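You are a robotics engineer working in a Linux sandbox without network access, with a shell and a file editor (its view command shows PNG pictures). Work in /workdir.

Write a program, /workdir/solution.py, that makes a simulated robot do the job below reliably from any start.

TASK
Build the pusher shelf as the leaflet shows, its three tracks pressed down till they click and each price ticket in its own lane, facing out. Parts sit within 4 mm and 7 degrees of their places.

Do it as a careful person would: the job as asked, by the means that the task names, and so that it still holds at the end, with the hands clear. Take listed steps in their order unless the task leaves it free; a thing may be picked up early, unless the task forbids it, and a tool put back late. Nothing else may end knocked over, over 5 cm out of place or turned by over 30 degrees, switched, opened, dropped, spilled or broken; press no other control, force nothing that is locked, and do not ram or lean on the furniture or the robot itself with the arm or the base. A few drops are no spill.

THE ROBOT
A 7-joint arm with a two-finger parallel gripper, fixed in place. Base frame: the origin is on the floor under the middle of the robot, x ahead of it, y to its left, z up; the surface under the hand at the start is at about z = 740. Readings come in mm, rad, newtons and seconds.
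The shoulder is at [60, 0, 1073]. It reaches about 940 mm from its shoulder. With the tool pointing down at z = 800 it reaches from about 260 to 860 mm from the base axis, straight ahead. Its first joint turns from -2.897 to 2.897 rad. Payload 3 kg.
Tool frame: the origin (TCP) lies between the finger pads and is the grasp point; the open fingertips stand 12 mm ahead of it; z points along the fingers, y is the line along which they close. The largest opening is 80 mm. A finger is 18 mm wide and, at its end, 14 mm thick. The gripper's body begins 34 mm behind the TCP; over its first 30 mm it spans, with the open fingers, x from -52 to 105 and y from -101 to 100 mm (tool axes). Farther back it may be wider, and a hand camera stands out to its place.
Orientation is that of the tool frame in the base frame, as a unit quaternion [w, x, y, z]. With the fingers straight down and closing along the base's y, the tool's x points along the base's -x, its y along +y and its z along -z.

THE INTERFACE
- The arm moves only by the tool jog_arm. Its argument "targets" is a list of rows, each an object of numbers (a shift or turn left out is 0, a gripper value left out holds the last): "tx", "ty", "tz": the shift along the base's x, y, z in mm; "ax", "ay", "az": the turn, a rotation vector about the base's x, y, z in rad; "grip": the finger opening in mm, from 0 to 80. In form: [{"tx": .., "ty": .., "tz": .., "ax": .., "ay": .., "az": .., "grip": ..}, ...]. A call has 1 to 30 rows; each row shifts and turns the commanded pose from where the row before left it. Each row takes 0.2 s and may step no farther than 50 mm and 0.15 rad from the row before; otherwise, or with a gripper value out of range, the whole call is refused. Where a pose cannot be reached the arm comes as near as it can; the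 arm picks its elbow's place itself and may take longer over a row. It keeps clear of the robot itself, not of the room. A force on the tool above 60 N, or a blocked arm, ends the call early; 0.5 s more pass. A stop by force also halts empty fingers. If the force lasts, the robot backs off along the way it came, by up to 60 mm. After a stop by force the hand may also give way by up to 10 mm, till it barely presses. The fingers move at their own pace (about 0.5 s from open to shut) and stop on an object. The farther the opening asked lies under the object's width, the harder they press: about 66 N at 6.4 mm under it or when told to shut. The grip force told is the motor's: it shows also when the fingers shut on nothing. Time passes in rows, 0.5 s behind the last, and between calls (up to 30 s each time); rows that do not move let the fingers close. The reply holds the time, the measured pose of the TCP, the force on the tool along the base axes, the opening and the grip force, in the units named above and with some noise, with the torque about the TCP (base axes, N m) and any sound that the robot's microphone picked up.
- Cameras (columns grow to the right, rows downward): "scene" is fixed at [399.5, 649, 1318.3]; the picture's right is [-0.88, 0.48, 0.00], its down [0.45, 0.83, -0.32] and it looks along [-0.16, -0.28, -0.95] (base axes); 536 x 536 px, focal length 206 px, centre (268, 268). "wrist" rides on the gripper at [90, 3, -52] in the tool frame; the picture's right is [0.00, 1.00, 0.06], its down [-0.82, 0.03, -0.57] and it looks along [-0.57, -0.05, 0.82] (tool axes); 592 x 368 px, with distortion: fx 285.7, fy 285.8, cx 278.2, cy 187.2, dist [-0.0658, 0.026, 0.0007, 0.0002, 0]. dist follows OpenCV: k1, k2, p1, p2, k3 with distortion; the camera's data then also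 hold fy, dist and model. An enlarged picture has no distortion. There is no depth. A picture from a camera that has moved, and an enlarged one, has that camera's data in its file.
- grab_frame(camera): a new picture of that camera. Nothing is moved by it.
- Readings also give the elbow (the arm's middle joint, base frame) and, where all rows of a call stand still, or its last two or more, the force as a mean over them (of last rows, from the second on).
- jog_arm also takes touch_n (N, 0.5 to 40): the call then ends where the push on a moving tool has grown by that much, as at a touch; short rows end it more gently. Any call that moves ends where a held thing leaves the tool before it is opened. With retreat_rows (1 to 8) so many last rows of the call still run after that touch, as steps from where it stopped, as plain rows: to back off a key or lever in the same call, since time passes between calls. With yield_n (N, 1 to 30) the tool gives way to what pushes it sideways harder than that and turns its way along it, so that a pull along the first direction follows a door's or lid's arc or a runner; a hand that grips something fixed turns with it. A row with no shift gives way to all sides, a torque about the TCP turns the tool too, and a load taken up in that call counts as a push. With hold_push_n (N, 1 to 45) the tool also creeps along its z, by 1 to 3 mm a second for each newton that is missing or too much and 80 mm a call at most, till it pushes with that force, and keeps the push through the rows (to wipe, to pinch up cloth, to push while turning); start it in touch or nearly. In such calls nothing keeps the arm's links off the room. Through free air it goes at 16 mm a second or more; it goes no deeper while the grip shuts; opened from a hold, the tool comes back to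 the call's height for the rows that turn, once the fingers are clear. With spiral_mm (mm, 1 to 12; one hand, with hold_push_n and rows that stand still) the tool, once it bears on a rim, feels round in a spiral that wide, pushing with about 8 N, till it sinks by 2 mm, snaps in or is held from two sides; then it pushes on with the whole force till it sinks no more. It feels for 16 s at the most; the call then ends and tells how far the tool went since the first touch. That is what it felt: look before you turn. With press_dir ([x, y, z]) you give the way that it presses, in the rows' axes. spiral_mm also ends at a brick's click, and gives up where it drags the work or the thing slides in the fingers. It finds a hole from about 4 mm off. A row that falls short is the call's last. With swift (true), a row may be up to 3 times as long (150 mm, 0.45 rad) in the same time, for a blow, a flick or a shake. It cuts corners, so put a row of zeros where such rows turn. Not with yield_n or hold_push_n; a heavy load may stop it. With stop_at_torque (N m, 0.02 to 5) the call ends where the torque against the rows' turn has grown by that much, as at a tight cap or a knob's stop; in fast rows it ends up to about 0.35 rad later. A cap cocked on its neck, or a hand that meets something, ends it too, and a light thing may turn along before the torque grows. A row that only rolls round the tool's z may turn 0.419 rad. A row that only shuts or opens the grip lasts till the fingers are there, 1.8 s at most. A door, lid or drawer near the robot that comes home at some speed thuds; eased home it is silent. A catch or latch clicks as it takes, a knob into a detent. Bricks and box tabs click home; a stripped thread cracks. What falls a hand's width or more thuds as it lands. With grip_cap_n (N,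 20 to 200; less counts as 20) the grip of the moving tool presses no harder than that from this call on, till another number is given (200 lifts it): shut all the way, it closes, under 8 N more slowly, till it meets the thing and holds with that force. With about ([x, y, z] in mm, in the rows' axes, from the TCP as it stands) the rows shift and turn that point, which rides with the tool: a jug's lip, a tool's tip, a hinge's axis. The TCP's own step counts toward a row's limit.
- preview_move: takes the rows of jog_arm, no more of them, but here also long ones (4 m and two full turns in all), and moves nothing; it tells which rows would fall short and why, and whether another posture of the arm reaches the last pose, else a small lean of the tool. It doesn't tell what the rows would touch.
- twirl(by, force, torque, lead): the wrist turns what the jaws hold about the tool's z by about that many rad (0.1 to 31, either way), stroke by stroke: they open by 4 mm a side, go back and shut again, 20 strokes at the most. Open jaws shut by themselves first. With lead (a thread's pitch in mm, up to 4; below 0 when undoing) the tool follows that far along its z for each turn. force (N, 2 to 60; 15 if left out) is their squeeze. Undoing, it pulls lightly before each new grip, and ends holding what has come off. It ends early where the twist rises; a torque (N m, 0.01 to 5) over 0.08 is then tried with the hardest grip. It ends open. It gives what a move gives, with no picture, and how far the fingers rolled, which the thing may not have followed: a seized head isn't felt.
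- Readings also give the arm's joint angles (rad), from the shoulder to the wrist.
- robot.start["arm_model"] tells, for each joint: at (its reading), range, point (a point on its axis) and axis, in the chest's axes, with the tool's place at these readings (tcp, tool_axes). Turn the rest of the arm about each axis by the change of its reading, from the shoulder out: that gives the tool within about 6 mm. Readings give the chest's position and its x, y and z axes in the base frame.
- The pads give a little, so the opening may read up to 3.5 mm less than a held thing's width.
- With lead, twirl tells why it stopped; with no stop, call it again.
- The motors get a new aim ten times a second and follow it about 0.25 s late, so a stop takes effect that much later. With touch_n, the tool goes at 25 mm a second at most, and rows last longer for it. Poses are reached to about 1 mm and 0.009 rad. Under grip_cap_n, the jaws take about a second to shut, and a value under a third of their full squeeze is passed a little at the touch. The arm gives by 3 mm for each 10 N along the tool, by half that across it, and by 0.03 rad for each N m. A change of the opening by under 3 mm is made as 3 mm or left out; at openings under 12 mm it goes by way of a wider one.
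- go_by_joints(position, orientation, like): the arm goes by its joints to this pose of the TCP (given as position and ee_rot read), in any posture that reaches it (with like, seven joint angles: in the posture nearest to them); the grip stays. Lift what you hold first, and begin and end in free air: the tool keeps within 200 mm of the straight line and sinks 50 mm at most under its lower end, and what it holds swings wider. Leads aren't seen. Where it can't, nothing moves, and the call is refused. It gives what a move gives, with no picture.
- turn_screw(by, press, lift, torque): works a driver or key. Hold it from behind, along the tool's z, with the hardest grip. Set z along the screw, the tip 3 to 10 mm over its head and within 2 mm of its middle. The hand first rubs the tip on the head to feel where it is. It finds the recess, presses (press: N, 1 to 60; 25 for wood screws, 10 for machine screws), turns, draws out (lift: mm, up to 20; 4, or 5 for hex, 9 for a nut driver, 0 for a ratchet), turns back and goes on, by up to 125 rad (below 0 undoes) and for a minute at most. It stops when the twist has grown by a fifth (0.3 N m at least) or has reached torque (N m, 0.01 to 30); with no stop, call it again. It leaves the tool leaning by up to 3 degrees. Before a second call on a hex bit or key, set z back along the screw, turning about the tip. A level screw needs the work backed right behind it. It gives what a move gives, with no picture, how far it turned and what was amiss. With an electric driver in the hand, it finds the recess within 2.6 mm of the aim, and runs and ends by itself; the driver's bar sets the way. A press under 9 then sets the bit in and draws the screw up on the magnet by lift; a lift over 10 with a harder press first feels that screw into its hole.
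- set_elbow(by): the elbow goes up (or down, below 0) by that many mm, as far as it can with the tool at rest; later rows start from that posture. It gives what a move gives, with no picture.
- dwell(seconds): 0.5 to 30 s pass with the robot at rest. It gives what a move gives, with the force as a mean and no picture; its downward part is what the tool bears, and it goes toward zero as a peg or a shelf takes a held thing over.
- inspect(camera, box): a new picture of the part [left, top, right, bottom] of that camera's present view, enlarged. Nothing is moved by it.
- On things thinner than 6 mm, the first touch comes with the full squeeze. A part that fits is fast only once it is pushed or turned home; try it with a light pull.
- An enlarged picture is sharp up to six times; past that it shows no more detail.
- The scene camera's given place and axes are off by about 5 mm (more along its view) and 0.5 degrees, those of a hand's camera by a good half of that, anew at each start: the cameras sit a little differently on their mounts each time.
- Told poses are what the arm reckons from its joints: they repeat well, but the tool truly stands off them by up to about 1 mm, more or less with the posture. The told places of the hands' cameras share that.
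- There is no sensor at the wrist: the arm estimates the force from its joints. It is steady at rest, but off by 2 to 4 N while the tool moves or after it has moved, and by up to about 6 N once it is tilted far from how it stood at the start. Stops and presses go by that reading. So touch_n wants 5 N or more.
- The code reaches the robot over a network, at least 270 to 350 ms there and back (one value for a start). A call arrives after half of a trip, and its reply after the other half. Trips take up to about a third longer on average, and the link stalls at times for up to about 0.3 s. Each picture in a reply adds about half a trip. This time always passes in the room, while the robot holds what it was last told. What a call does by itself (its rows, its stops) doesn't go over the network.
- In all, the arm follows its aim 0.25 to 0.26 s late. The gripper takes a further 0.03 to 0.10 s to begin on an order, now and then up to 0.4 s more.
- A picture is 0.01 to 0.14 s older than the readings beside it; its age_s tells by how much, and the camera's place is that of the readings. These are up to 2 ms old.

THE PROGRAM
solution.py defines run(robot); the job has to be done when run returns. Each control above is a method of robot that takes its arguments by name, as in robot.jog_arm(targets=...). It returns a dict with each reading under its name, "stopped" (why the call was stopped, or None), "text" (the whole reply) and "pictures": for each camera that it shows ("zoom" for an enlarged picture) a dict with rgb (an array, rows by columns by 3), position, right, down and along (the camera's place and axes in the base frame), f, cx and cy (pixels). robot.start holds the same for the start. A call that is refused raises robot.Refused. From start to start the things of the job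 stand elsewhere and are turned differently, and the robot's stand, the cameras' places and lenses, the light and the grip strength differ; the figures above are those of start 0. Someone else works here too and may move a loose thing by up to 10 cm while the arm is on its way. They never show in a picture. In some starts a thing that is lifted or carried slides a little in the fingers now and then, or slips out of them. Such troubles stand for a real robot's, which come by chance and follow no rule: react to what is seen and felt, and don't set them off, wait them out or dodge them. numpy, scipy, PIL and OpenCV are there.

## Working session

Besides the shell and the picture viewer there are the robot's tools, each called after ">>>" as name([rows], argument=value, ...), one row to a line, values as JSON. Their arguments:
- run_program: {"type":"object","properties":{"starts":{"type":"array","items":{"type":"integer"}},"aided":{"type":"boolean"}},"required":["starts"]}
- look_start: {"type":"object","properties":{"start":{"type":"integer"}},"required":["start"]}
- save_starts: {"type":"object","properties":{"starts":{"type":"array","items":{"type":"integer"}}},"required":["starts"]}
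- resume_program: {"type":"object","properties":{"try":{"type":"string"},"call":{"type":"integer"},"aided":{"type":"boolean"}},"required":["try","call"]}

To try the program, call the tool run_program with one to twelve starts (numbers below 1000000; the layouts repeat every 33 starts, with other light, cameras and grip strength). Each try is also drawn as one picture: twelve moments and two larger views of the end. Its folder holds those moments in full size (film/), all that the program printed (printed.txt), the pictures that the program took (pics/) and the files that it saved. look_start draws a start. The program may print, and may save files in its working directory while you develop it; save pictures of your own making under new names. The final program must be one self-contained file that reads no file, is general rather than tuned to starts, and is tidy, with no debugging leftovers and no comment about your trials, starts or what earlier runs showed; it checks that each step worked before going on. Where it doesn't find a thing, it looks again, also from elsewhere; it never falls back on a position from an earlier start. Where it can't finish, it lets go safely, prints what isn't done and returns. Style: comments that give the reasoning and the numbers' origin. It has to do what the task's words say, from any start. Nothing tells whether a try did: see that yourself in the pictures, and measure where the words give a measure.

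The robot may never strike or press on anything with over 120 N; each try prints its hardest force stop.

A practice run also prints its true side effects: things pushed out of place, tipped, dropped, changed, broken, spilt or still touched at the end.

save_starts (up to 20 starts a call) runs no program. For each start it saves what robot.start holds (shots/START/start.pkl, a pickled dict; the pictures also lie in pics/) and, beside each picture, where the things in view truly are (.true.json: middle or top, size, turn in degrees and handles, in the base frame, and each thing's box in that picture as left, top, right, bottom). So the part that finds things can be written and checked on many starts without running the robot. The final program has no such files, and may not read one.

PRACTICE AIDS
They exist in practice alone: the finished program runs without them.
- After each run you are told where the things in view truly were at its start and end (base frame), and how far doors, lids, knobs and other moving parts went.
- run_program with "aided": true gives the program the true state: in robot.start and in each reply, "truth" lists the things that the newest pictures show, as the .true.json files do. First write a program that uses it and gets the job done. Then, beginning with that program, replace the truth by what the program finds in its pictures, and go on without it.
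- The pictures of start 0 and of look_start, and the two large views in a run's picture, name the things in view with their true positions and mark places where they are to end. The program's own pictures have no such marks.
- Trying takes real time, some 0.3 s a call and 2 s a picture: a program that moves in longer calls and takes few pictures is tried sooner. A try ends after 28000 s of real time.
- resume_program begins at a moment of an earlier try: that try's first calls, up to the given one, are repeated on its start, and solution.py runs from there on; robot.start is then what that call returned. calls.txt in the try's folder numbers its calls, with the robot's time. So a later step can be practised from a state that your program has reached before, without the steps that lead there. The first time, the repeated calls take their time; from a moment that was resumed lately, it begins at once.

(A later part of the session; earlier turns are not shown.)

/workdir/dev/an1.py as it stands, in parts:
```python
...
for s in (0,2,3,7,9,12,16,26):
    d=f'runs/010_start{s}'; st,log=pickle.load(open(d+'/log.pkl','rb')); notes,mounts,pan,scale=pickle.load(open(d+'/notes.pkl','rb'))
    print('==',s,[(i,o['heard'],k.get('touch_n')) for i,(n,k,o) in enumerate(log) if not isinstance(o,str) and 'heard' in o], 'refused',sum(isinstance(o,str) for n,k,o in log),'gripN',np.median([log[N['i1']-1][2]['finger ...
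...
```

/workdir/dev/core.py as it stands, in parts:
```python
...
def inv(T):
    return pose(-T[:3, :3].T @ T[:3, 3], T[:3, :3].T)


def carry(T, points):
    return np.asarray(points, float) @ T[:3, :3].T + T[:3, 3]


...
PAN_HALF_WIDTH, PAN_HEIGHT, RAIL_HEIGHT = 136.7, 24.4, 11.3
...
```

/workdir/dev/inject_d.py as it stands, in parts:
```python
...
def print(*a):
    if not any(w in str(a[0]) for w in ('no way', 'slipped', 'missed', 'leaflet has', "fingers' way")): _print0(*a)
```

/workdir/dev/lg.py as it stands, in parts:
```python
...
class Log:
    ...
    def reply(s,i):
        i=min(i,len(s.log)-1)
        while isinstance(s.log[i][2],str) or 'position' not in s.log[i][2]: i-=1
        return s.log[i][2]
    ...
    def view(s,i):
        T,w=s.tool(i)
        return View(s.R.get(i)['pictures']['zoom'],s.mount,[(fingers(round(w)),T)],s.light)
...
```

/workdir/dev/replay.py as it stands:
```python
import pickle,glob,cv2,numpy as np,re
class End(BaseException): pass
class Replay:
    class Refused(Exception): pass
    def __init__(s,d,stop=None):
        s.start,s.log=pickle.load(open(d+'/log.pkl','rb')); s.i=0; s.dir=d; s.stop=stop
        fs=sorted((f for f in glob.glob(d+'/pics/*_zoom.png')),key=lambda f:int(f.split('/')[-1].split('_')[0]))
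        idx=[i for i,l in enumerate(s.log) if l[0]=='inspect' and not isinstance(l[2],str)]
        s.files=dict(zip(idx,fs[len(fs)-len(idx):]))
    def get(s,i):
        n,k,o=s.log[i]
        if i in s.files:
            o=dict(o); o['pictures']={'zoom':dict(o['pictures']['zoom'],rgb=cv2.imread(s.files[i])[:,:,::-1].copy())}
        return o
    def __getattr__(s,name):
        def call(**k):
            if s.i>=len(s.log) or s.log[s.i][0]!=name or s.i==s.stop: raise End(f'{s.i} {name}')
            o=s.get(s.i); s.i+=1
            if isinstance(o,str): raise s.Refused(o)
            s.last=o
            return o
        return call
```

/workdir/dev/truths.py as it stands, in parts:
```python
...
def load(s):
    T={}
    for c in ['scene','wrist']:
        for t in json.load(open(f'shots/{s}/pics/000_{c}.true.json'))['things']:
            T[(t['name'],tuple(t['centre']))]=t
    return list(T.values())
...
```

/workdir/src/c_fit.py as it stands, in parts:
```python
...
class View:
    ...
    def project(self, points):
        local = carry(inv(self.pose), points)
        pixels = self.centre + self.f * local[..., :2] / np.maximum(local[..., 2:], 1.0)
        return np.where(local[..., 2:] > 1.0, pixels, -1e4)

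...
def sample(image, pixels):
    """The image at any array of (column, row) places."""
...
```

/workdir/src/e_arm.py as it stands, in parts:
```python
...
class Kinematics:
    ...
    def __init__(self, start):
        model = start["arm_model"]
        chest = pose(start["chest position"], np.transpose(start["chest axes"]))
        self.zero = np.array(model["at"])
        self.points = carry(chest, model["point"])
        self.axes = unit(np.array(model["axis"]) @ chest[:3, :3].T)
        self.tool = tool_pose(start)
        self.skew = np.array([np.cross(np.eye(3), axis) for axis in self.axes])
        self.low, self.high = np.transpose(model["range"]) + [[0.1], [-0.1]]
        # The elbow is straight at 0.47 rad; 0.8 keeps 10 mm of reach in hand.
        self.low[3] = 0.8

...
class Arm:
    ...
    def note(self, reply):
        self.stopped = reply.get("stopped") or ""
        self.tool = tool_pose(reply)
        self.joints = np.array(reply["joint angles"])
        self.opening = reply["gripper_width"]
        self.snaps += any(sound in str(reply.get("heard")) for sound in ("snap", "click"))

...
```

View /tmp/a.png

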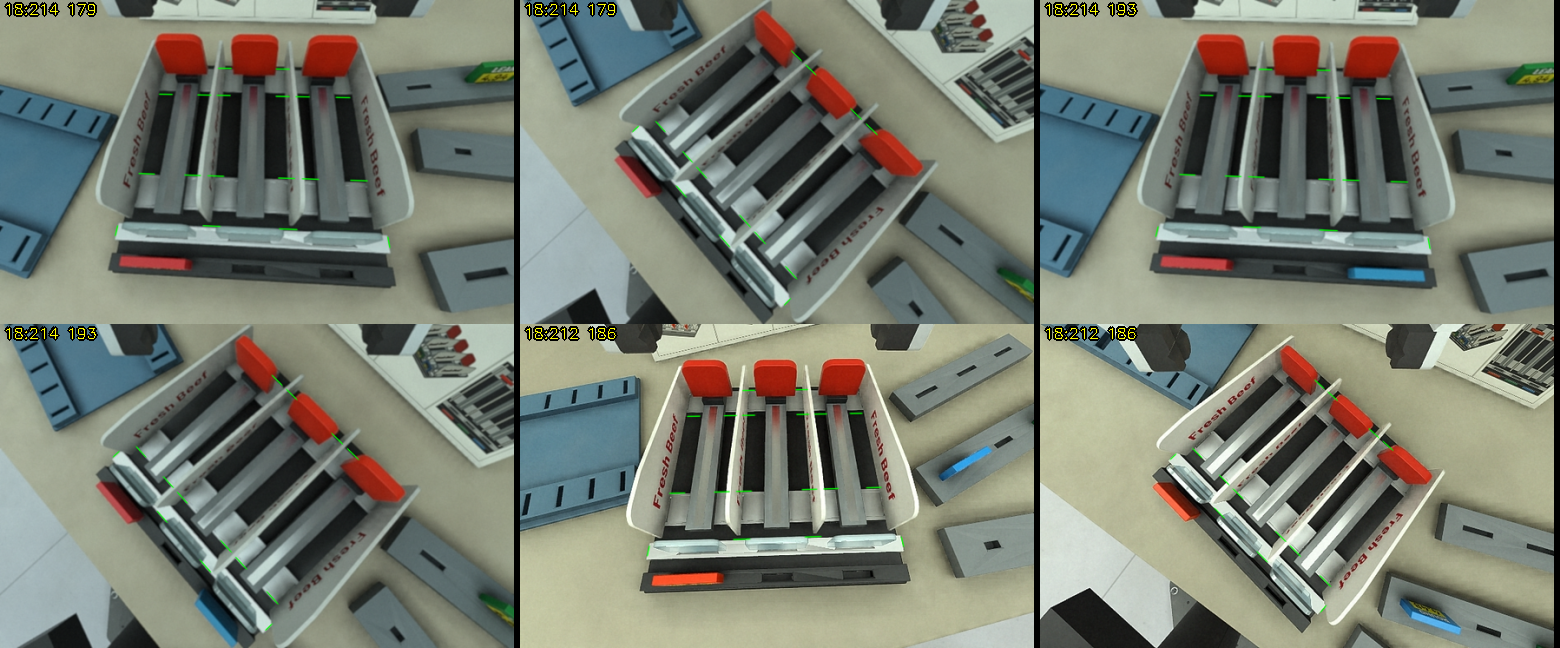

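```bash
cd /workdir && cat > /tmp/l.py <<'E'
import sys; sys.path.insert(0,'dev')
from lg import *
for r,n,c in (('18:213',191,14),('18:212',133,22)):
    L=Log(r); i0=L.ev[n]['i']
    for i in range(i0+5,i0+c):
        nm,k,o=L.log[i]
        if nm!='inspect': print(i,nm[:3],len(k.get('targets',[])), o[:100] if isinstance(o,str) else (np.round(o['position']).tolist(),np.round(o['joint angles'],1).tolist(),(o['stopped'] or '')[:90]))
    print([ (e['d'],e['want']) for e in L.ev if e['name']=='short'])
print(L.start['arm_model']['range'])
print([(d[5:],round(max(abs(o['joint angles'][2]) for _,_,o in pickle.load(open(d+'/log.pkl','rb'))[1] if not isinstance(o,str) and 'joint angles' in o),1)) for d in sorted(glob.glob('runs/01[78]_*'))])
# outline
for r in ('18:212','18:214','17:26','13:0'):
    L=Log(r); e=[e for e in L.ev if e['name']=='leaflet'][0]; g=[e for e in L.ev if e['name']=='guess'][-1]; s=e['scale']; P=e['pan']
    V=[L.view(i) for i in range(g['i'],e['i']) if L.log[i][0]=='inspect'][:8]; out={}
    for name,o,al,rng in (('front',-Y,X,(-120,120)),('rear',Y,X,(-120,120)),('left',-X,Y,(-25,65)),('right',X,Y,(-25,65)),('tl',-X,Y,(-129,-121)),('tr',X,Y,(-129,-121))):
        for v in V:
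            outside=carry(inv(P),v.eye)@o>140*s
            z=-PAN_HEIGHT if outside else 0 if name in('front','tl','tr') else -RAIL_HEIGHT
            d=np.arange(122,152,.25); pts=carry(P,s*(d[:,None,None]*o+np.linspace(*rng,15)[:,None]*al+z*Z))
            pr=sample(v.rgb.mean(2),v.project(pts)).mean(1); gr=np.gradient(cv2.GaussianBlur(pr,(0,0),2).ravel())
            out.setdefault(name+'OI'[not outside],[]).append(float(d[gr.argmax()]))
    print(r,{k:(np.median(x),round(np.std(x),1)) for k,x in sorted(out.items())}.__repr__().replace('np.float64','').replace('(','').replace(')',''))
E
python /tmp/l.py
```

```text
553 jog 1 ([556.0, -98.0, 778.0], [-0.2, 0.5, -0.0, 2.4, -0.1, 0.3, -1.0], '')
555 jog 5 ([556.0, -98.0, 796.0], [-0.2, 0.4, -0.0, 2.4, -0.1, 0.4, -1.0], '')
556 jog 30 ([438.0, 33.0, 847.0], [-0.4, 0.0, 0.5, 2.8, -0.0, 0.3, -3.6], '')
557 jog 24 ([253.0, 286.0, 820.0], [-0.7, 0.8, 1.4, 2.8, -1.4, 0.8, -1.9], '')
559 jog 6 ([255.0, 286.0, 800.0], [-0.6, 0.8, 1.3, 2.7, -1.4, 0.8, -1.9], '')
560 jog 1 ([254.0, 285.0, 798.0], [-0.6, 0.8, 1.3, 2.7, -1.4, 0.7, -1.8], '')
561 jog 13 ([254.0, 287.0, 783.0], [-0.6, 0.8, 1.2, 2.7, -1.5, 0.7, -1.8], '')
[]
404 jog 1 ([586.0, -178.0, 802.0], [-0.4, 0.5, 0.1, 2.3, 0.4, 0.3, -1.1], '')
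406 jog 5 ([586.0, -178.0, 819.0], [-0.4, 0.4, 0.1, 2.3, 0.4, 0.3, -1.1], '')
407 jog 30 ([416.0, -140.0, 874.0], [0.1, -0.0, -0.8, 2.8, -1.5, -0.0, 0.8], '')
408 jog 30 ([367.0, 66.0, 840.0], [-1.1, -0.0, 1.1, 2.9, -1.8, -0.0, 1.9], '')
409 jog 12 ([367.0, 68.0, 840.0], [-1.1, -0.0, 1.1, 2.9, -1.8, -0.0, 1.9], "stopped in row 2: the arm was blocked (arm near the robot's body); the commanded pose is n")
410 jog 3 ([367.0, 68.0, 874.0], [0.6, -0.3, -0.6, 3.0, -1.2, 0.2, 1.2], '')
411 jog 3 ([367.0, 68.0, 876.0], [0.6, -0.3, -0.6, 3.0, -1.2, 0.2, 1.2], '')
412 jog 4 ([367.0, 68.0, 876.0], [0.6, -0.3, -0.6, 3.0, -1.2, 0.2, 1.2], '')
413 jog 5 ([367.0, 68.0, 876.0], [0.6, -0.3, -0.6, 3.0, -1.2, 0.2, 1.2], '')
414 jog 7 ([367.0, 68.0, 876.0], [0.6, -0.3, -0.6, 3.0, -1.2, 0.2, 1.2], '')
415 jog 8 ([367.0, 68.0, 876.0], [0.6, -0.3, -0.6, 3.0, -1.2, 0.2, 1.2], '')
416 jog 9 ([367.0, 68.0, 876.0], [0.6, -0.3, -0.6, 3.0, -1.2, 0.2, 1.2], '')
417 jog 30 ([367.0, 68.0, 876.0], [0.6, -0.3, -0.6, 3.0, -1.2, 0.2, 1.2], '')
418 jog 9 ([385.0, 48.0, 839.0], [0.0, 0.1, -0.2, 2.8, -2.1, -0.1, 2.0], '')
419 jog 3 ([384.0, 48.0, 900.0], [0.7, -0.4, -0.9, 3.0, -1.1, 0.3, 0.9], '')
420 jog 2 ([384.0, 48.0, 941.0], [0.7, -0.7, -0.8, 3.0, -1.0, 0.5, 0.9], '')
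[(array([ 39.6, -98.4,  55.3,  -1.1,  -3.7,   0. ]), array([ 0.5,  0.2, -0.2,  2.7, -1.2,  0. ,  1.6])), (array([ 98. , 285.1, -20.2,   3. ,  -4.3,  25.4]), array([-0.4,  0.5,  0.1,  2.3,  0.4,  0.3, -1.1]))]
[[-2.86234, 2.86234], [-1.72788, 1.72788], [-2.86234, 2.86234], [0.10472, 3.03687], [-2.86234, 2.86234], [-0.57596, 3.12414], [-3.64774, 2.07694]]
[('017_start104', 1.6), ('017_start125', 0.7), ('017_start137', 0.6), ('017_start138', 0.3), ('017_start26', 0.6), ('018_start212', 1.6), ('018_start213', 2.4), ('018_start214', 2.7), ('018_start215', 1.5), ('018_start216', 1.2), ('018_start217', 1.8)]
18:212 {'frontI': 133.0, 0.2, 'frontO': 134.0, 0.0, 'leftI': 136.75, 0.5, 'leftO': 137.0, 0.0, 'rearI': 130.0, 0.7, 'rightI': 137.25, 0.6, 'rightO': 137.0, 0.0, 'tlI': 136.5, 0.6, 'tlO': 137.0, 0.0, 'trI': 136.5, 2.1, 'trO': 137.0, 0.0}
18:214 {'frontI': 132.5, 0.3, 'frontO': 133.75, 0.0, 'leftI': 136.5, 0.6, 'leftO': 137.0, 0.0, 'rearI': 129.125, 0.7, 'rightI': 136.75, 0.7, 'rightO': 137.0, 0.0, 'tlI': 135.5, 3.6, 'tlO': 126.25, 0.0, 'trI': 136.5, 0.4, 'trO': 137.0, 0.0}
17:26 {'frontI': 132.5, 0.2, 'frontO': 133.75, 0.0, 'leftI': 136.75, 0.6, 'leftO': 136.75, 0.0, 'rearI': 129.375, 0.7, 'rightI': 137.0, 0.7, 'rightO': 137.25, 0.0, 'tlI': 136.5, 5.5, 'tlO': 137.0, 0.0, 'trI': 136.5, 4.9, 'trO': 137.25, 0.0}
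13:0 {'frontI': 132.75, 0.1, 'frontO': 133.25, 0.0, 'leftI': 136.5, 0.5, 'leftO': 136.75, 0.0, 'rearI': 129.625, 0.6, 'rightI': 136.75, 0.5, 'rightO': 137.0, 0.0, 'tlI': 136.5, 0.2, 'tlO': 137.25, 0.0, 'trI': 137.0, 6.2, 'trO': 137.0, 0.0}
```

```bash
cd /workdir; wc -l src/*; cat mk.sh; cat src/g_move.py
```

```text
   192 src/a_geom.py
    86 src/b_models.py
   236 src/c_fit.py
    66 src/d1_pan.py
   295 src/d2_search.py
   166 src/e_arm.py
   377 src/f_plan.py
   262 src/g_move.py
   275 src/h_look.py
   162 src/i_build.py
  2117 total
cd /workdir; cat src/[a-z]*_*.py > dev/core.py; grep -v '# DEBUG$' dev/core.py > dev/final.py; cat dev/core.py dev/rec.py $1 > solution.py; echo 'def debug(*a,**k): pass' >> dev/core.py


# ----------------------------------------------------------------------------
# Moving the hand and the parts
# ----------------------------------------------------------------------------

class Dropped(Trouble):
    """The part has left the fingers."""


class Mover:
    def __init__(self, arm, bench):
        self.arm, self.bench = arm, bench
        self.planner = Planner(arm, bench)
        self.load = None        # the part in the fingers,
        self.held = None        # its pose in the tool frame,
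        self.taken = None       # and the opening, that pose, and the camera's fit of it, when it was taken

    def room(self, tool, enough):
        bodies = [(self.arm.hand, tool), (fingers(round(self.arm.opening)), tool)]
        if self.load:
            bodies.append((self.load.shape, tool @ self.held))
        for body in reversed(bodies):
            enough = self.bench.room(body, self.load, enough)
        return enough

    def in_free_air(self, joints):
        return self.room(self.arm.kinematics.forward(joints)[0], 26) > 25 and self.planner.arm_room(joints, self.load) > 15

    def travel(self, T, like=None):
        """Rise as high as the way needs, swing over by the joints, and come straight down to a pose."""
        arm, kinematics = self.arm, self.arm.kinematics
        posture = kinematics.solve(T, like)
        for height in self.bench.table + np.arange(160, 401, 40):
            start, end = (shift(z=max(height - P[2, 3], 0)) @ P for P in (arm.tool, T))
            if start[2, 3] > arm.tool[2, 3] + 3:
                arm.glide(start)
            joints = kinematics.solve(end, posture)
            if joints is not None and all(map(self.in_free_air, np.linspace(arm.joints, joints, 14)[1:])):
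                arm.swing(end, joints)
                if end[2, 3] > T[2, 3]:
                    arm.glide(T, 15)
                if apart(arm.tool, T)[0] > 8:
                    raise Trouble("the arm fell short")
                return
        raise Trouble("the arm has no free way")

    def way_out(self, part, tool, opening):
        """The pose from which the open jaws come on a part: above it, unless the part itself is in that way."""
        up = unit(Z - tool[2, 1] * tool[:3, 1])
        free = all(gap((shape, pose(WAY_OUT * share * up) @ tool), part.body, 1) > 0
                   for share in (0.25, 0.5, 0.75, 1) for shape in (fingers(round(opening) + 4), self.arm.hand))
        return pose(WAY_OUT * (up if free and not on_end(part.kind, part.pose) else -tool[:3, 2])) @ tool

    def widest(self, part, tool, opening):
        """The opening with as much more play as the part's neighbours leave room for."""
        for wider in np.minimum(opening + np.array([14, 7]), 80):
            if self.bench.room((fingers(round(wider)), shift(z=4) @ tool), part, 4) > 3:
                return wider
        return opening

    def take(self, part, leg):
        arm, grasp = self.arm, leg.grasp
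        opening = self.widest(part, leg.tool, leg.opening)
        above = self.way_out(part, leg.tool, opening)
        arm.grip(opening)
        self.travel(above)
        # A thin part that lies flat offers so little that the fingertips go on till they touch down beside it.
        if arm.glide(pose(8 * unit(above[:3, 3] - leg.tool[:3, 3])) @ leg.tool, 5, touch_n=12):
            arm.glide(shift(z=-3.5 if grasp.depth < 9 else 0) @ leg.tool, 2, touch_n=9)
        short = arm.tool[2, 3] - leg.tool[2, 3]
        arrived = short < 4 and apart(arm.tool, leg.tool)[0] < 6
        if arrived:
            arm.grip(0)
        debug("take", short=short, off=tw(leg.tool, arm.tool), w=grasp.width, opening=arm.opening)  # DEBUG
        # The pads give by up to 3.5 mm; a part that leans may jam across its corners.
        if not arrived or not max(grasp.width - 5, 1) < arm.opening < (grasp.width + leg.opening) / 2 + 2:
            arm.grip(opening)
            arm.glide(above, 10)
            raise Trouble("the fingers missed it" if arrived else "something is in the fingers' way")
        slip = inv(arm.tool) @ leg.tool
        # The jaws centre the part, and square it up unless they hold only two narrow sides.
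        x, _, z, *spin = twist_between(np.eye(4), slip)
        slip = from_twist(np.r_[x, 0, z, spin * (Y if grasp.width < 40 else np.ones(3))])
        self.load, self.held = part, slip @ inv(grasp.pose)
        view = self.picture_of_load()
        self.taken = arm.opening, self.held, self.fit_load(view, self.held, 1.5, 1.5)
        debug("A", view=view, T=arm.tool @ self.taken[2].pose, q=self.taken[2].quality, d=tw(self.held, self.taken[2].pose))  # DEBUG
        # Out of a slot slowly, lest the part binds and takes its holder along.
        self.go([shift(z=18) @ arm.tool], 4)

    def picture_of_load(self):
        corners = carry(self.arm.tool @ self.held, self.load.shape.corners)
        return self.arm.picture(np.vstack([corners + offset for offset in box(10, 10, 10)]))

    def fit_load(self, view, held, mm, degrees):
        """The part's pose in the tool frame. It can only have slid and turned between the pads."""
        tool = self.arm.tool
        others = self.bench.bodies(self.load)
        seen = fit(self.load.shape, tool @ held, [view], (mm, 0.5, mm, 0.4, degrees, 0.4), others, tool @ shift(z=PAD))
        return seen._replace(pose=inv(tool) @ seen.pose)

    def check_slide(self):
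        """Compare the part's picture with the one from when it was taken, so that the camera's errors cancel."""
        _, held, seen = self.taken
        view = self.picture_of_load()
        still = self.fit_load(view, seen.pose, 0.4, 0.4)
        slid = best_fit(self.fit_load(view, seen.pose, *spread) for spread in ((2, 3), (4, 8)))
        # So near the camera a fit reaches only some mm, and a longer slide has to be searched for.
        for x, z, degrees in sorted(itertools.product((0, -7, 7), range(-6, 19, 6), range(-24, 25, 6)), key=norm):
            if slid.quality < seen.quality - 0.12:
                guess = shift(x, 0, z) @ turn(Y, degrees, PAD * Z) @ seen.pose
                slid = best_fit([slid, self.fit_load(view, self.fit_load(view, guess, 3, 3).pose, 1.5, 1.5)])
        self.held = (slid if slid.quality > still.quality + 0.1 else seen).pose @ inv(seen.pose) @ held
        debug("B", view=view, T=self.arm.tool @ slid.pose, T0=self.arm.tool @ seen.pose, q0=still.quality, q=slid.quality, d=tw(seen.pose, slid.pose))  # DEBUG

    def check_grip(self):
        self.load.pose = self.arm.tool @ self.held
        if self.arm.opening < 0.5 * self.taken[0] or "left the tool" in self.arm.stopped:
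            self.load = None
            raise Dropped("it slipped out of the fingers")

    def go(self, poses, step, **options):
        free = self.arm.follow(poses, step, **options)
        self.check_grip()
        return free

    def detour(self, T):
        """Poses by which a part comes to T. On the pan that is from the side and in front of what is fitted
        already, so that it needn't go over tall parts, nor over lanes that the hand can't reach into."""
        bench = self.bench
        (start, _, _), (x, y, _) = carry(inv(bench.pan), [self.load.centre, T[:3, 3]]) / bench.scale
        aisle = {"divider": -45, "stop": -122, "ticket": TICKET_RAIL}.get(self.load.kind)
        if aisle is None or max(abs(x), abs(y)) > PAN_HALF_WIDTH or T[2, 2] < 0.9 or abs(start - x) < 40:
            return [T]
        return [pose(bench.scale * bench.pan[:3, :3] @ (via - x, aisle - y, 0)) @ T for via in (np.clip(start, -205, 205), x)] + [T]

    def haul(self, T):
        """Carry the part to above the pose T, low all the way: what slips from there falls gently and stays near.
        Tells whether it got there."""
        arm, kinematics, shape = self.arm, self.arm.kinematics, self.load.shape
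        centre = carry(self.held, shape.centre)
        stops = [P @ inv(self.held) for P in self.detour(T)]
        last = kinematics.solve(stops[-1])
        postures = [kinematics.solve(shift(z=30) @ P, last) for P in stops[:-1]] + [last]
        way, joints = [arm.tool], arm.joints
        for stop, posture in zip(stops, postures):
            if posture is not None:
                ends = carry(way[-1], centre), carry(stop, centre)
                # The tool turns as it does when all joints turn evenly, which is the way round that they allow.
                count = int((norm(ends[1] - ends[0]) + 150 * norm((posture - joints)[4:])) / 20) + 2
                for point, between in list(zip(np.linspace(*ends, count), np.linspace(joints, posture, count)))[1:-1]:
                    way.append(pose(point, kinematics.forward(between)[0][:3, :3]) @ pose(-centre))
                way.append(stop)
                joints = posture
        # Room for the arm's cutting of corners, and for the part's tipping by 10 degrees in the fingers.
        margin, heights = 10 + 0.17 * shape.radius, [arm.tool[2, 3]]
        for P in way:
            heights.append(heights[-1] - 20)
            while (lack := margin - self.room(shift(z=heights[-1] - P[2, 3]) @ P, margin)) > 0:
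                heights[-1] += max(lack, 4)
        # Be up a step early and stay a step late, bridge short dips, and climb no steeper than 45 degrees.
        heights = grey_closing(maximum_filter1d(heights[1:], 3), 5)
        climb = 20 * np.arange(len(way))
        heights = np.maximum.accumulate((heights - climb)[::-1])[::-1] + climb
        way = [shift(z=height - P[2, 3]) @ P for P, height in zip(way, heights)]
        debug("haul", n=len(way), top=max(heights) - self.bench.table)  # DEBUG
        self.go(way, 35)
        if max(apart(arm.tool, way[-1])) > 4:
            debug("short", d=tw(way[-1], arm.tool), q=arm.joints, want=last, why=arm.stopped)  # DEBUG
            # The elbow has taken a place from which the tool doesn't get there.
            with contextlib.suppress(Trouble):
                self.travel(way[-1], last)
            self.check_grip()
        return max(apart(arm.tool, way[-1])) <= 4

    def settle(self, station):
        """Loosen the grip and take it anew: a part that had turned in it drops in, or else stands level on its tabs."""
        arm, (_, held, seen) = self.arm, self.taken
        arm.grip(max(arm.opening + 6, 12))
        arm.grip(0)
        self.check_grip()
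        view = self.picture_of_load()
        ways = [inv(arm.tool) @ shift(z=height) @ station.pose for height in (0, self.bench.scale * TAB)]
        # Across the jaws it is where it was before.
        ways = [shift(y=carry(held, self.load.shape.centre)[1] - carry(way, self.load.shape.centre)[1]) @ way for way in ways]
        qualities = [self.fit_load(view, seen.pose @ inv(held) @ way, 1, 0.5).quality for way in ways]
        self.held = ways[np.argmax(qualities)]
        debug("B", view=view, T=arm.tool @ ways[0], T0=arm.tool @ ways[1], settle=qualities)  # DEBUG

    def lower(self, station):
        """Set the part down from above its station. Tells whether it got there."""
        arm, tab = self.arm, self.bench.scale * TAB

        def over(height):
            return shift(z=height) @ station.pose @ inv(self.held)

        def lack():
            return arm.tool[2, 3] - over(0)[2, 3]

        # The force reading wanders by some N and chamfers rub: under 12 and 18 N there are false stops.
        self.go([over(max(lack(), tab + 5)), over(tab + 5)], 5, touch_n=12)
        if not station.slotted:
            self.go([over(-3)], 1.5, touch_n=9)
            return lack() < 20
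        for spiral in (5, 8):
            self.go([over(tab + 4)], 5, touch_n=12)
            self.go([over(-3)], 1.5, touch_n=18)
            debug("lower", d=tw(station.pose, self.load.pose))  # DEBUG
            # The camera sees a divider edge on, and can't tell whether one of its ends has sunk.
            if self.load.kind == "divider" and 4 < lack() < tab + 14:
                self.settle(station)
            if 4 < lack() < tab + 4:
                arm.push_down(15, spiral_mm=spiral)
                self.check_grip()
                debug("spiral", d=tw(station.pose, self.load.pose), why=arm.stopped[16:60])  # DEBUG
            if lack() < 6.5:
                return True
        return False

    def let_go(self):
        arm, part = self.arm, self.load
        opening = self.widest(part, arm.tool, min(max(arm.opening + 8, 14), 80))
        arm.grip(opening)
        self.load = None
        arm.glide(self.way_out(part, arm.tool, opening), 8)

    def set_down_here(self):
        """Lower what is held until it touches something, and leave it there."""
        if self.load:
            self.arm.glide(shift(z=self.bench.table - self.arm.tool[2, 3]) @ self.arm.tool, 4, touch_n=10)
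            self.load.pose = self.arm.tool @ self.held
            self.let_go()

    def move(self, part, leg):
        """Take a part to the leg's station, or else back to where it was."""
        origin = Station(leg.tool @ inv(leg.grasp.pose), 0, self.bench.in_slot(part))
        try:
            self.take(part, leg)
            for station in (leg.station, origin):
                if self.haul(station.pose):
                    self.check_slide()
                    if self.lower(station):
                        self.let_go()
                        return
                    self.go([shift(z=15) @ self.arm.tool], 5)
        finally:
            self.set_down_here()

    def drag(self, part, tool, way):
        """Put the shut fingertips on a part and draw it along: the pads grip it better than what it lies on."""
        arm = self.arm
        arm.grip(0)
        self.travel(shift(z=30) @ tool)
        arm.glide(shift(z=-10) @ tool, 3, touch_n=9)
        # From the touch, 2.5 mm deeper make about 8 N.
        pressed = shift(z=-2.5) @ arm.tool
        debug("drag", z=arm.tool[2, 3] - tool[2, 3], by=way)  # DEBUG
        arm.glide(pressed, 2)
        arm.glide(pose(way) @ pressed, 5, touch_n=20)
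        part.pose = arm.tool @ inv(pressed) @ part.pose
        arm.glide(shift(z=40) @ arm.tool, 10)
```

```bash
cd /workdir; cat src/e_arm.py
```

```text
# ----------------------------------------------------------------------------
# The arm
# ----------------------------------------------------------------------------

DOWN = pose(axes=np.diag([-1.0, 1.0, -1.0]))    # fingers down, camera towards the robot


class Trouble(Exception):
    """A step didn't go as planned."""


class Kinematics:
    """Tells beforehand which poses the arm reaches, and in which posture."""

    def __init__(self, start):
        model = start["arm_model"]
        chest = pose(start["chest position"], np.transpose(start["chest axes"]))
        self.zero = np.array(model["at"])
        self.points = carry(chest, model["point"])
        self.axes = unit(np.array(model["axis"]) @ chest[:3, :3].T)
        self.tool = tool_pose(start)
        self.skew = np.array([np.cross(np.eye(3), axis) for axis in self.axes])
        self.low, self.high = np.transpose(model["range"]) + [[0.1], [-0.1]]
        # The elbow is straight at 0.47 rad; 0.8 keeps 10 mm of reach in hand.
        self.low[3] = 0.8

    def forward(self, joints):
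        """The tool's pose, and each joint's point and axis."""
        a = (joints - self.zero)[:, None, None]
        turns = np.eye(3) + np.sin(a) * self.skew + (1 - np.cos(a)) * self.skew @ self.skew
        R, t, points, axes = np.eye(3), np.zeros(3), [], []
        for point, axis, step in zip(self.points, self.axes, turns):
            points.append(R @ point + t)
            axes.append(R @ axis)
            R = R @ step
            t = points[-1] - R @ point
        return pose(t, R) @ self.tool, np.array(points), np.array(axes)

    def solve(self, T, seed=None):
        """Joint angles for a tool pose with the elbow up, or None."""
        if seed is None:
            bearing = np.radians(heading(T[:3, 3] - 200 * T[:3, 2] - self.points[0]))
            middle = (self.low[6] + self.high[6]) / 2
            roll = bearing - np.radians(heading(np.cross(T[:3, 1], Z) - T[:3, 0]))
            roll = (roll - middle + np.pi) % (2 * np.pi) - np.pi
            joints = self.solve(T, [bearing, 0.3, 0, 1.9, 0, 1.0, middle + roll])
            if joints is not None or abs(roll) < 2.4:
                return joints
            # Near the gap in the last joint's range, its other end may do.
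            seed = [bearing, 0.3, 0, 1.9, 0, 1.0, middle - roll]
        joints = np.clip(seed, self.low, self.high)
        weights = np.repeat([1 / 300, 1], 3)
        last = np.inf
        for count in range(40):
            tool, points, axes = self.forward(joints)
            error = weights * twist_between(tool, T)
            if norm(error) < 0.001:
                return joints
            if count > 6 and norm(error) > 0.97 * last:
                return None
            last = norm(error)
            jacobian = (weights * np.c_[np.cross(axes, tool[:3, 3] - points), axes]).T
            # The shoulder's twist is used sparingly, a joint at its limit not at all.
            ease = np.array([1, 1, 0.2, 1, 1, 1, 1])
            for _ in range(2):
                step = ease * (jacobian.T @ np.linalg.solve(jacobian * ease @ jacobian.T + 0.001 * np.eye(6), error))
                ease[((joints <= self.low) & (step < 0)) | ((joints >= self.high) & (step > 0))] = 0
            joints = np.clip(joints + step / max(1, 2 * abs(step).max()), self.low, self.high)
        return None


def tool_pose(reply):
    return pose(reply["position"], Rotation.from_quat(np.roll(reply["ee_rot"], -1)).as_matrix())


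@functools.lru_cache(None)
def fingers(opening):
    """The two fingers in the tool frame: a pad 18 mm square, and a shank that steps outward."""
    inner = opening / 2
    solids = [box(9, (inner, inner + 14), (-6, 12)),
              np.vstack([box(9, (inner + 8, inner + 14), (-6, -5.9)), box(10.5, (inner + 11, inner + 26), (-34, -22))])]
    return Shape(solids + [s * (1, -1, 1) for s in solids])


def hand_shape(lens):
    """The hand behind the fingers: body, the black box on its back, wrist, camera and its stalk."""
    camera = carry(lens, box(15, 15, (-30, -3)))
    return Shape([np.vstack([box(20, 101, (-40, -34)), box(32, 104, (-130, -92))]),
                  box((-53, -28), 17, (-82, -45)), box(45, (-90, 45), (-160, -108)), camera,
                  np.vstack([box((28, 32), 6, (-100, -88)), camera.mean(0) + box(2, 6, 6)])])


class Arm:
    """The robot's controls, and its latest readings."""

    def __init__(self, robot):
        self.robot = robot
        self.snaps = 0
        self.note(robot.start)
        self.kinematics = Kinematics(robot.start)
        self.shoulder = self.kinematics.points[0]
        self.camera = robot.start["pictures"]["wrist"]
        self.mount, self.light = np.eye(4), np.ones(3)
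        self.lens = inv(self.tool) @ View(self.camera, self.mount).pose
        self.hand = hand_shape(self.lens)

    def note(self, reply):
        self.stopped = reply.get("stopped") or ""
        self.tool = tool_pose(reply)
        self.joints = np.array(reply["joint angles"])
        self.opening = reply["gripper_width"]
        self.snaps += any(sound in str(reply.get("heard")) for sound in ("snap", "click"))

    def swing(self, T, joints, halvings=2):
        """Go by the joints; a way that is refused as too wide is taken in halves."""
        quaternion = np.roll(Rotation.from_matrix(T[:3, :3]).as_quat(), 1)
        try:
            self.note(self.robot.go_by_joints(position=T[:3, 3].tolist(), orientation=quaternion.tolist(), like=joints.tolist()))
        except self.robot.Refused:
            if not halvings:
                raise Trouble("the arm found no way") from None
            midway = (self.joints + joints) / 2
            self.swing(self.kinematics.forward(midway)[0], midway, halvings - 1)
            self.swing(T, joints, halvings - 1)

    def follow(self, poses, step=30.0, **options):
        """Go straight from pose to pose, by at most `step` mm a row. Tells whether nothing stopped the tool."""
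        rows = []
        for A, B in zip([self.tool, *poses], poses):
            twist = twist_between(A, B)
            count = int(max(norm(twist[:3]) / step, norm(twist[3:]) / min(0.13, step / 100))) + 1
            rows += [dict(zip(("tx", "ty", "tz", "ax", "ay", "az"), (twist / count).tolist()))] * count
        for done in range(0, len(rows), 30):
            self.note(self.robot.jog_arm(targets=rows[done:done + 30], **options))
            if self.stopped:
                return False
        return True

    def glide(self, T, step=30.0, **options):
        return self.follow([T], step, **options)

    def push_down(self, force, **options):
        self.note(self.robot.jog_arm(targets=[{}] * 6, hold_push_n=force, press_dir=[0, 0, -1], **options))

    def grip(self, opening):
        self.note(self.robot.jog_arm(targets=[{"grip": float(np.clip(opening, 0, 80))}]))

    def picture(self, points=None):
        """A new picture from the hand, free of distortion, and enlarged on the points if there are any."""
        size = np.array(self.camera["rgb"].shape[1::-1])
        middle, half = size / 2, size / 2
        if points is not None:
            local = carry(inv(self.tool @ self.lens), points)
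            pixels = (self.camera["cx"], self.camera["cy"]) + self.camera["f"] * local[:, :2] / np.maximum(local[:, 2:], 1)
            pixels = np.clip(pixels, 0, size)
            half = half * np.clip(((np.ptp(pixels, axis=0) + 16) / size).max(), 1 / 6, 1)
            middle = np.clip((pixels.min(0) + pixels.max(0)) / 2, half, size - half)
        reply = self.robot.inspect(camera="wrist", box=np.r_[middle - half, middle + half].round().astype(int).tolist())
        return View(reply["pictures"]["zoom"], self.mount, [(fingers(round(self.opening)), self.tool)], self.light)

    def viewpoint(self, target, distance, yaw, tilt):
        """The tool pose from which the camera sees the target clear of the fingers."""
        T = turn(Z, yaw) @ turn(Y, tilt) @ DOWN
        # The fingertips lie 52 degrees off the tool's z as the camera sees them.
        sight = turn(Y, -28)[:3, 2]
        return pose(target - carry(T, self.lens[:3, 3] + distance * sight)) @ T
```

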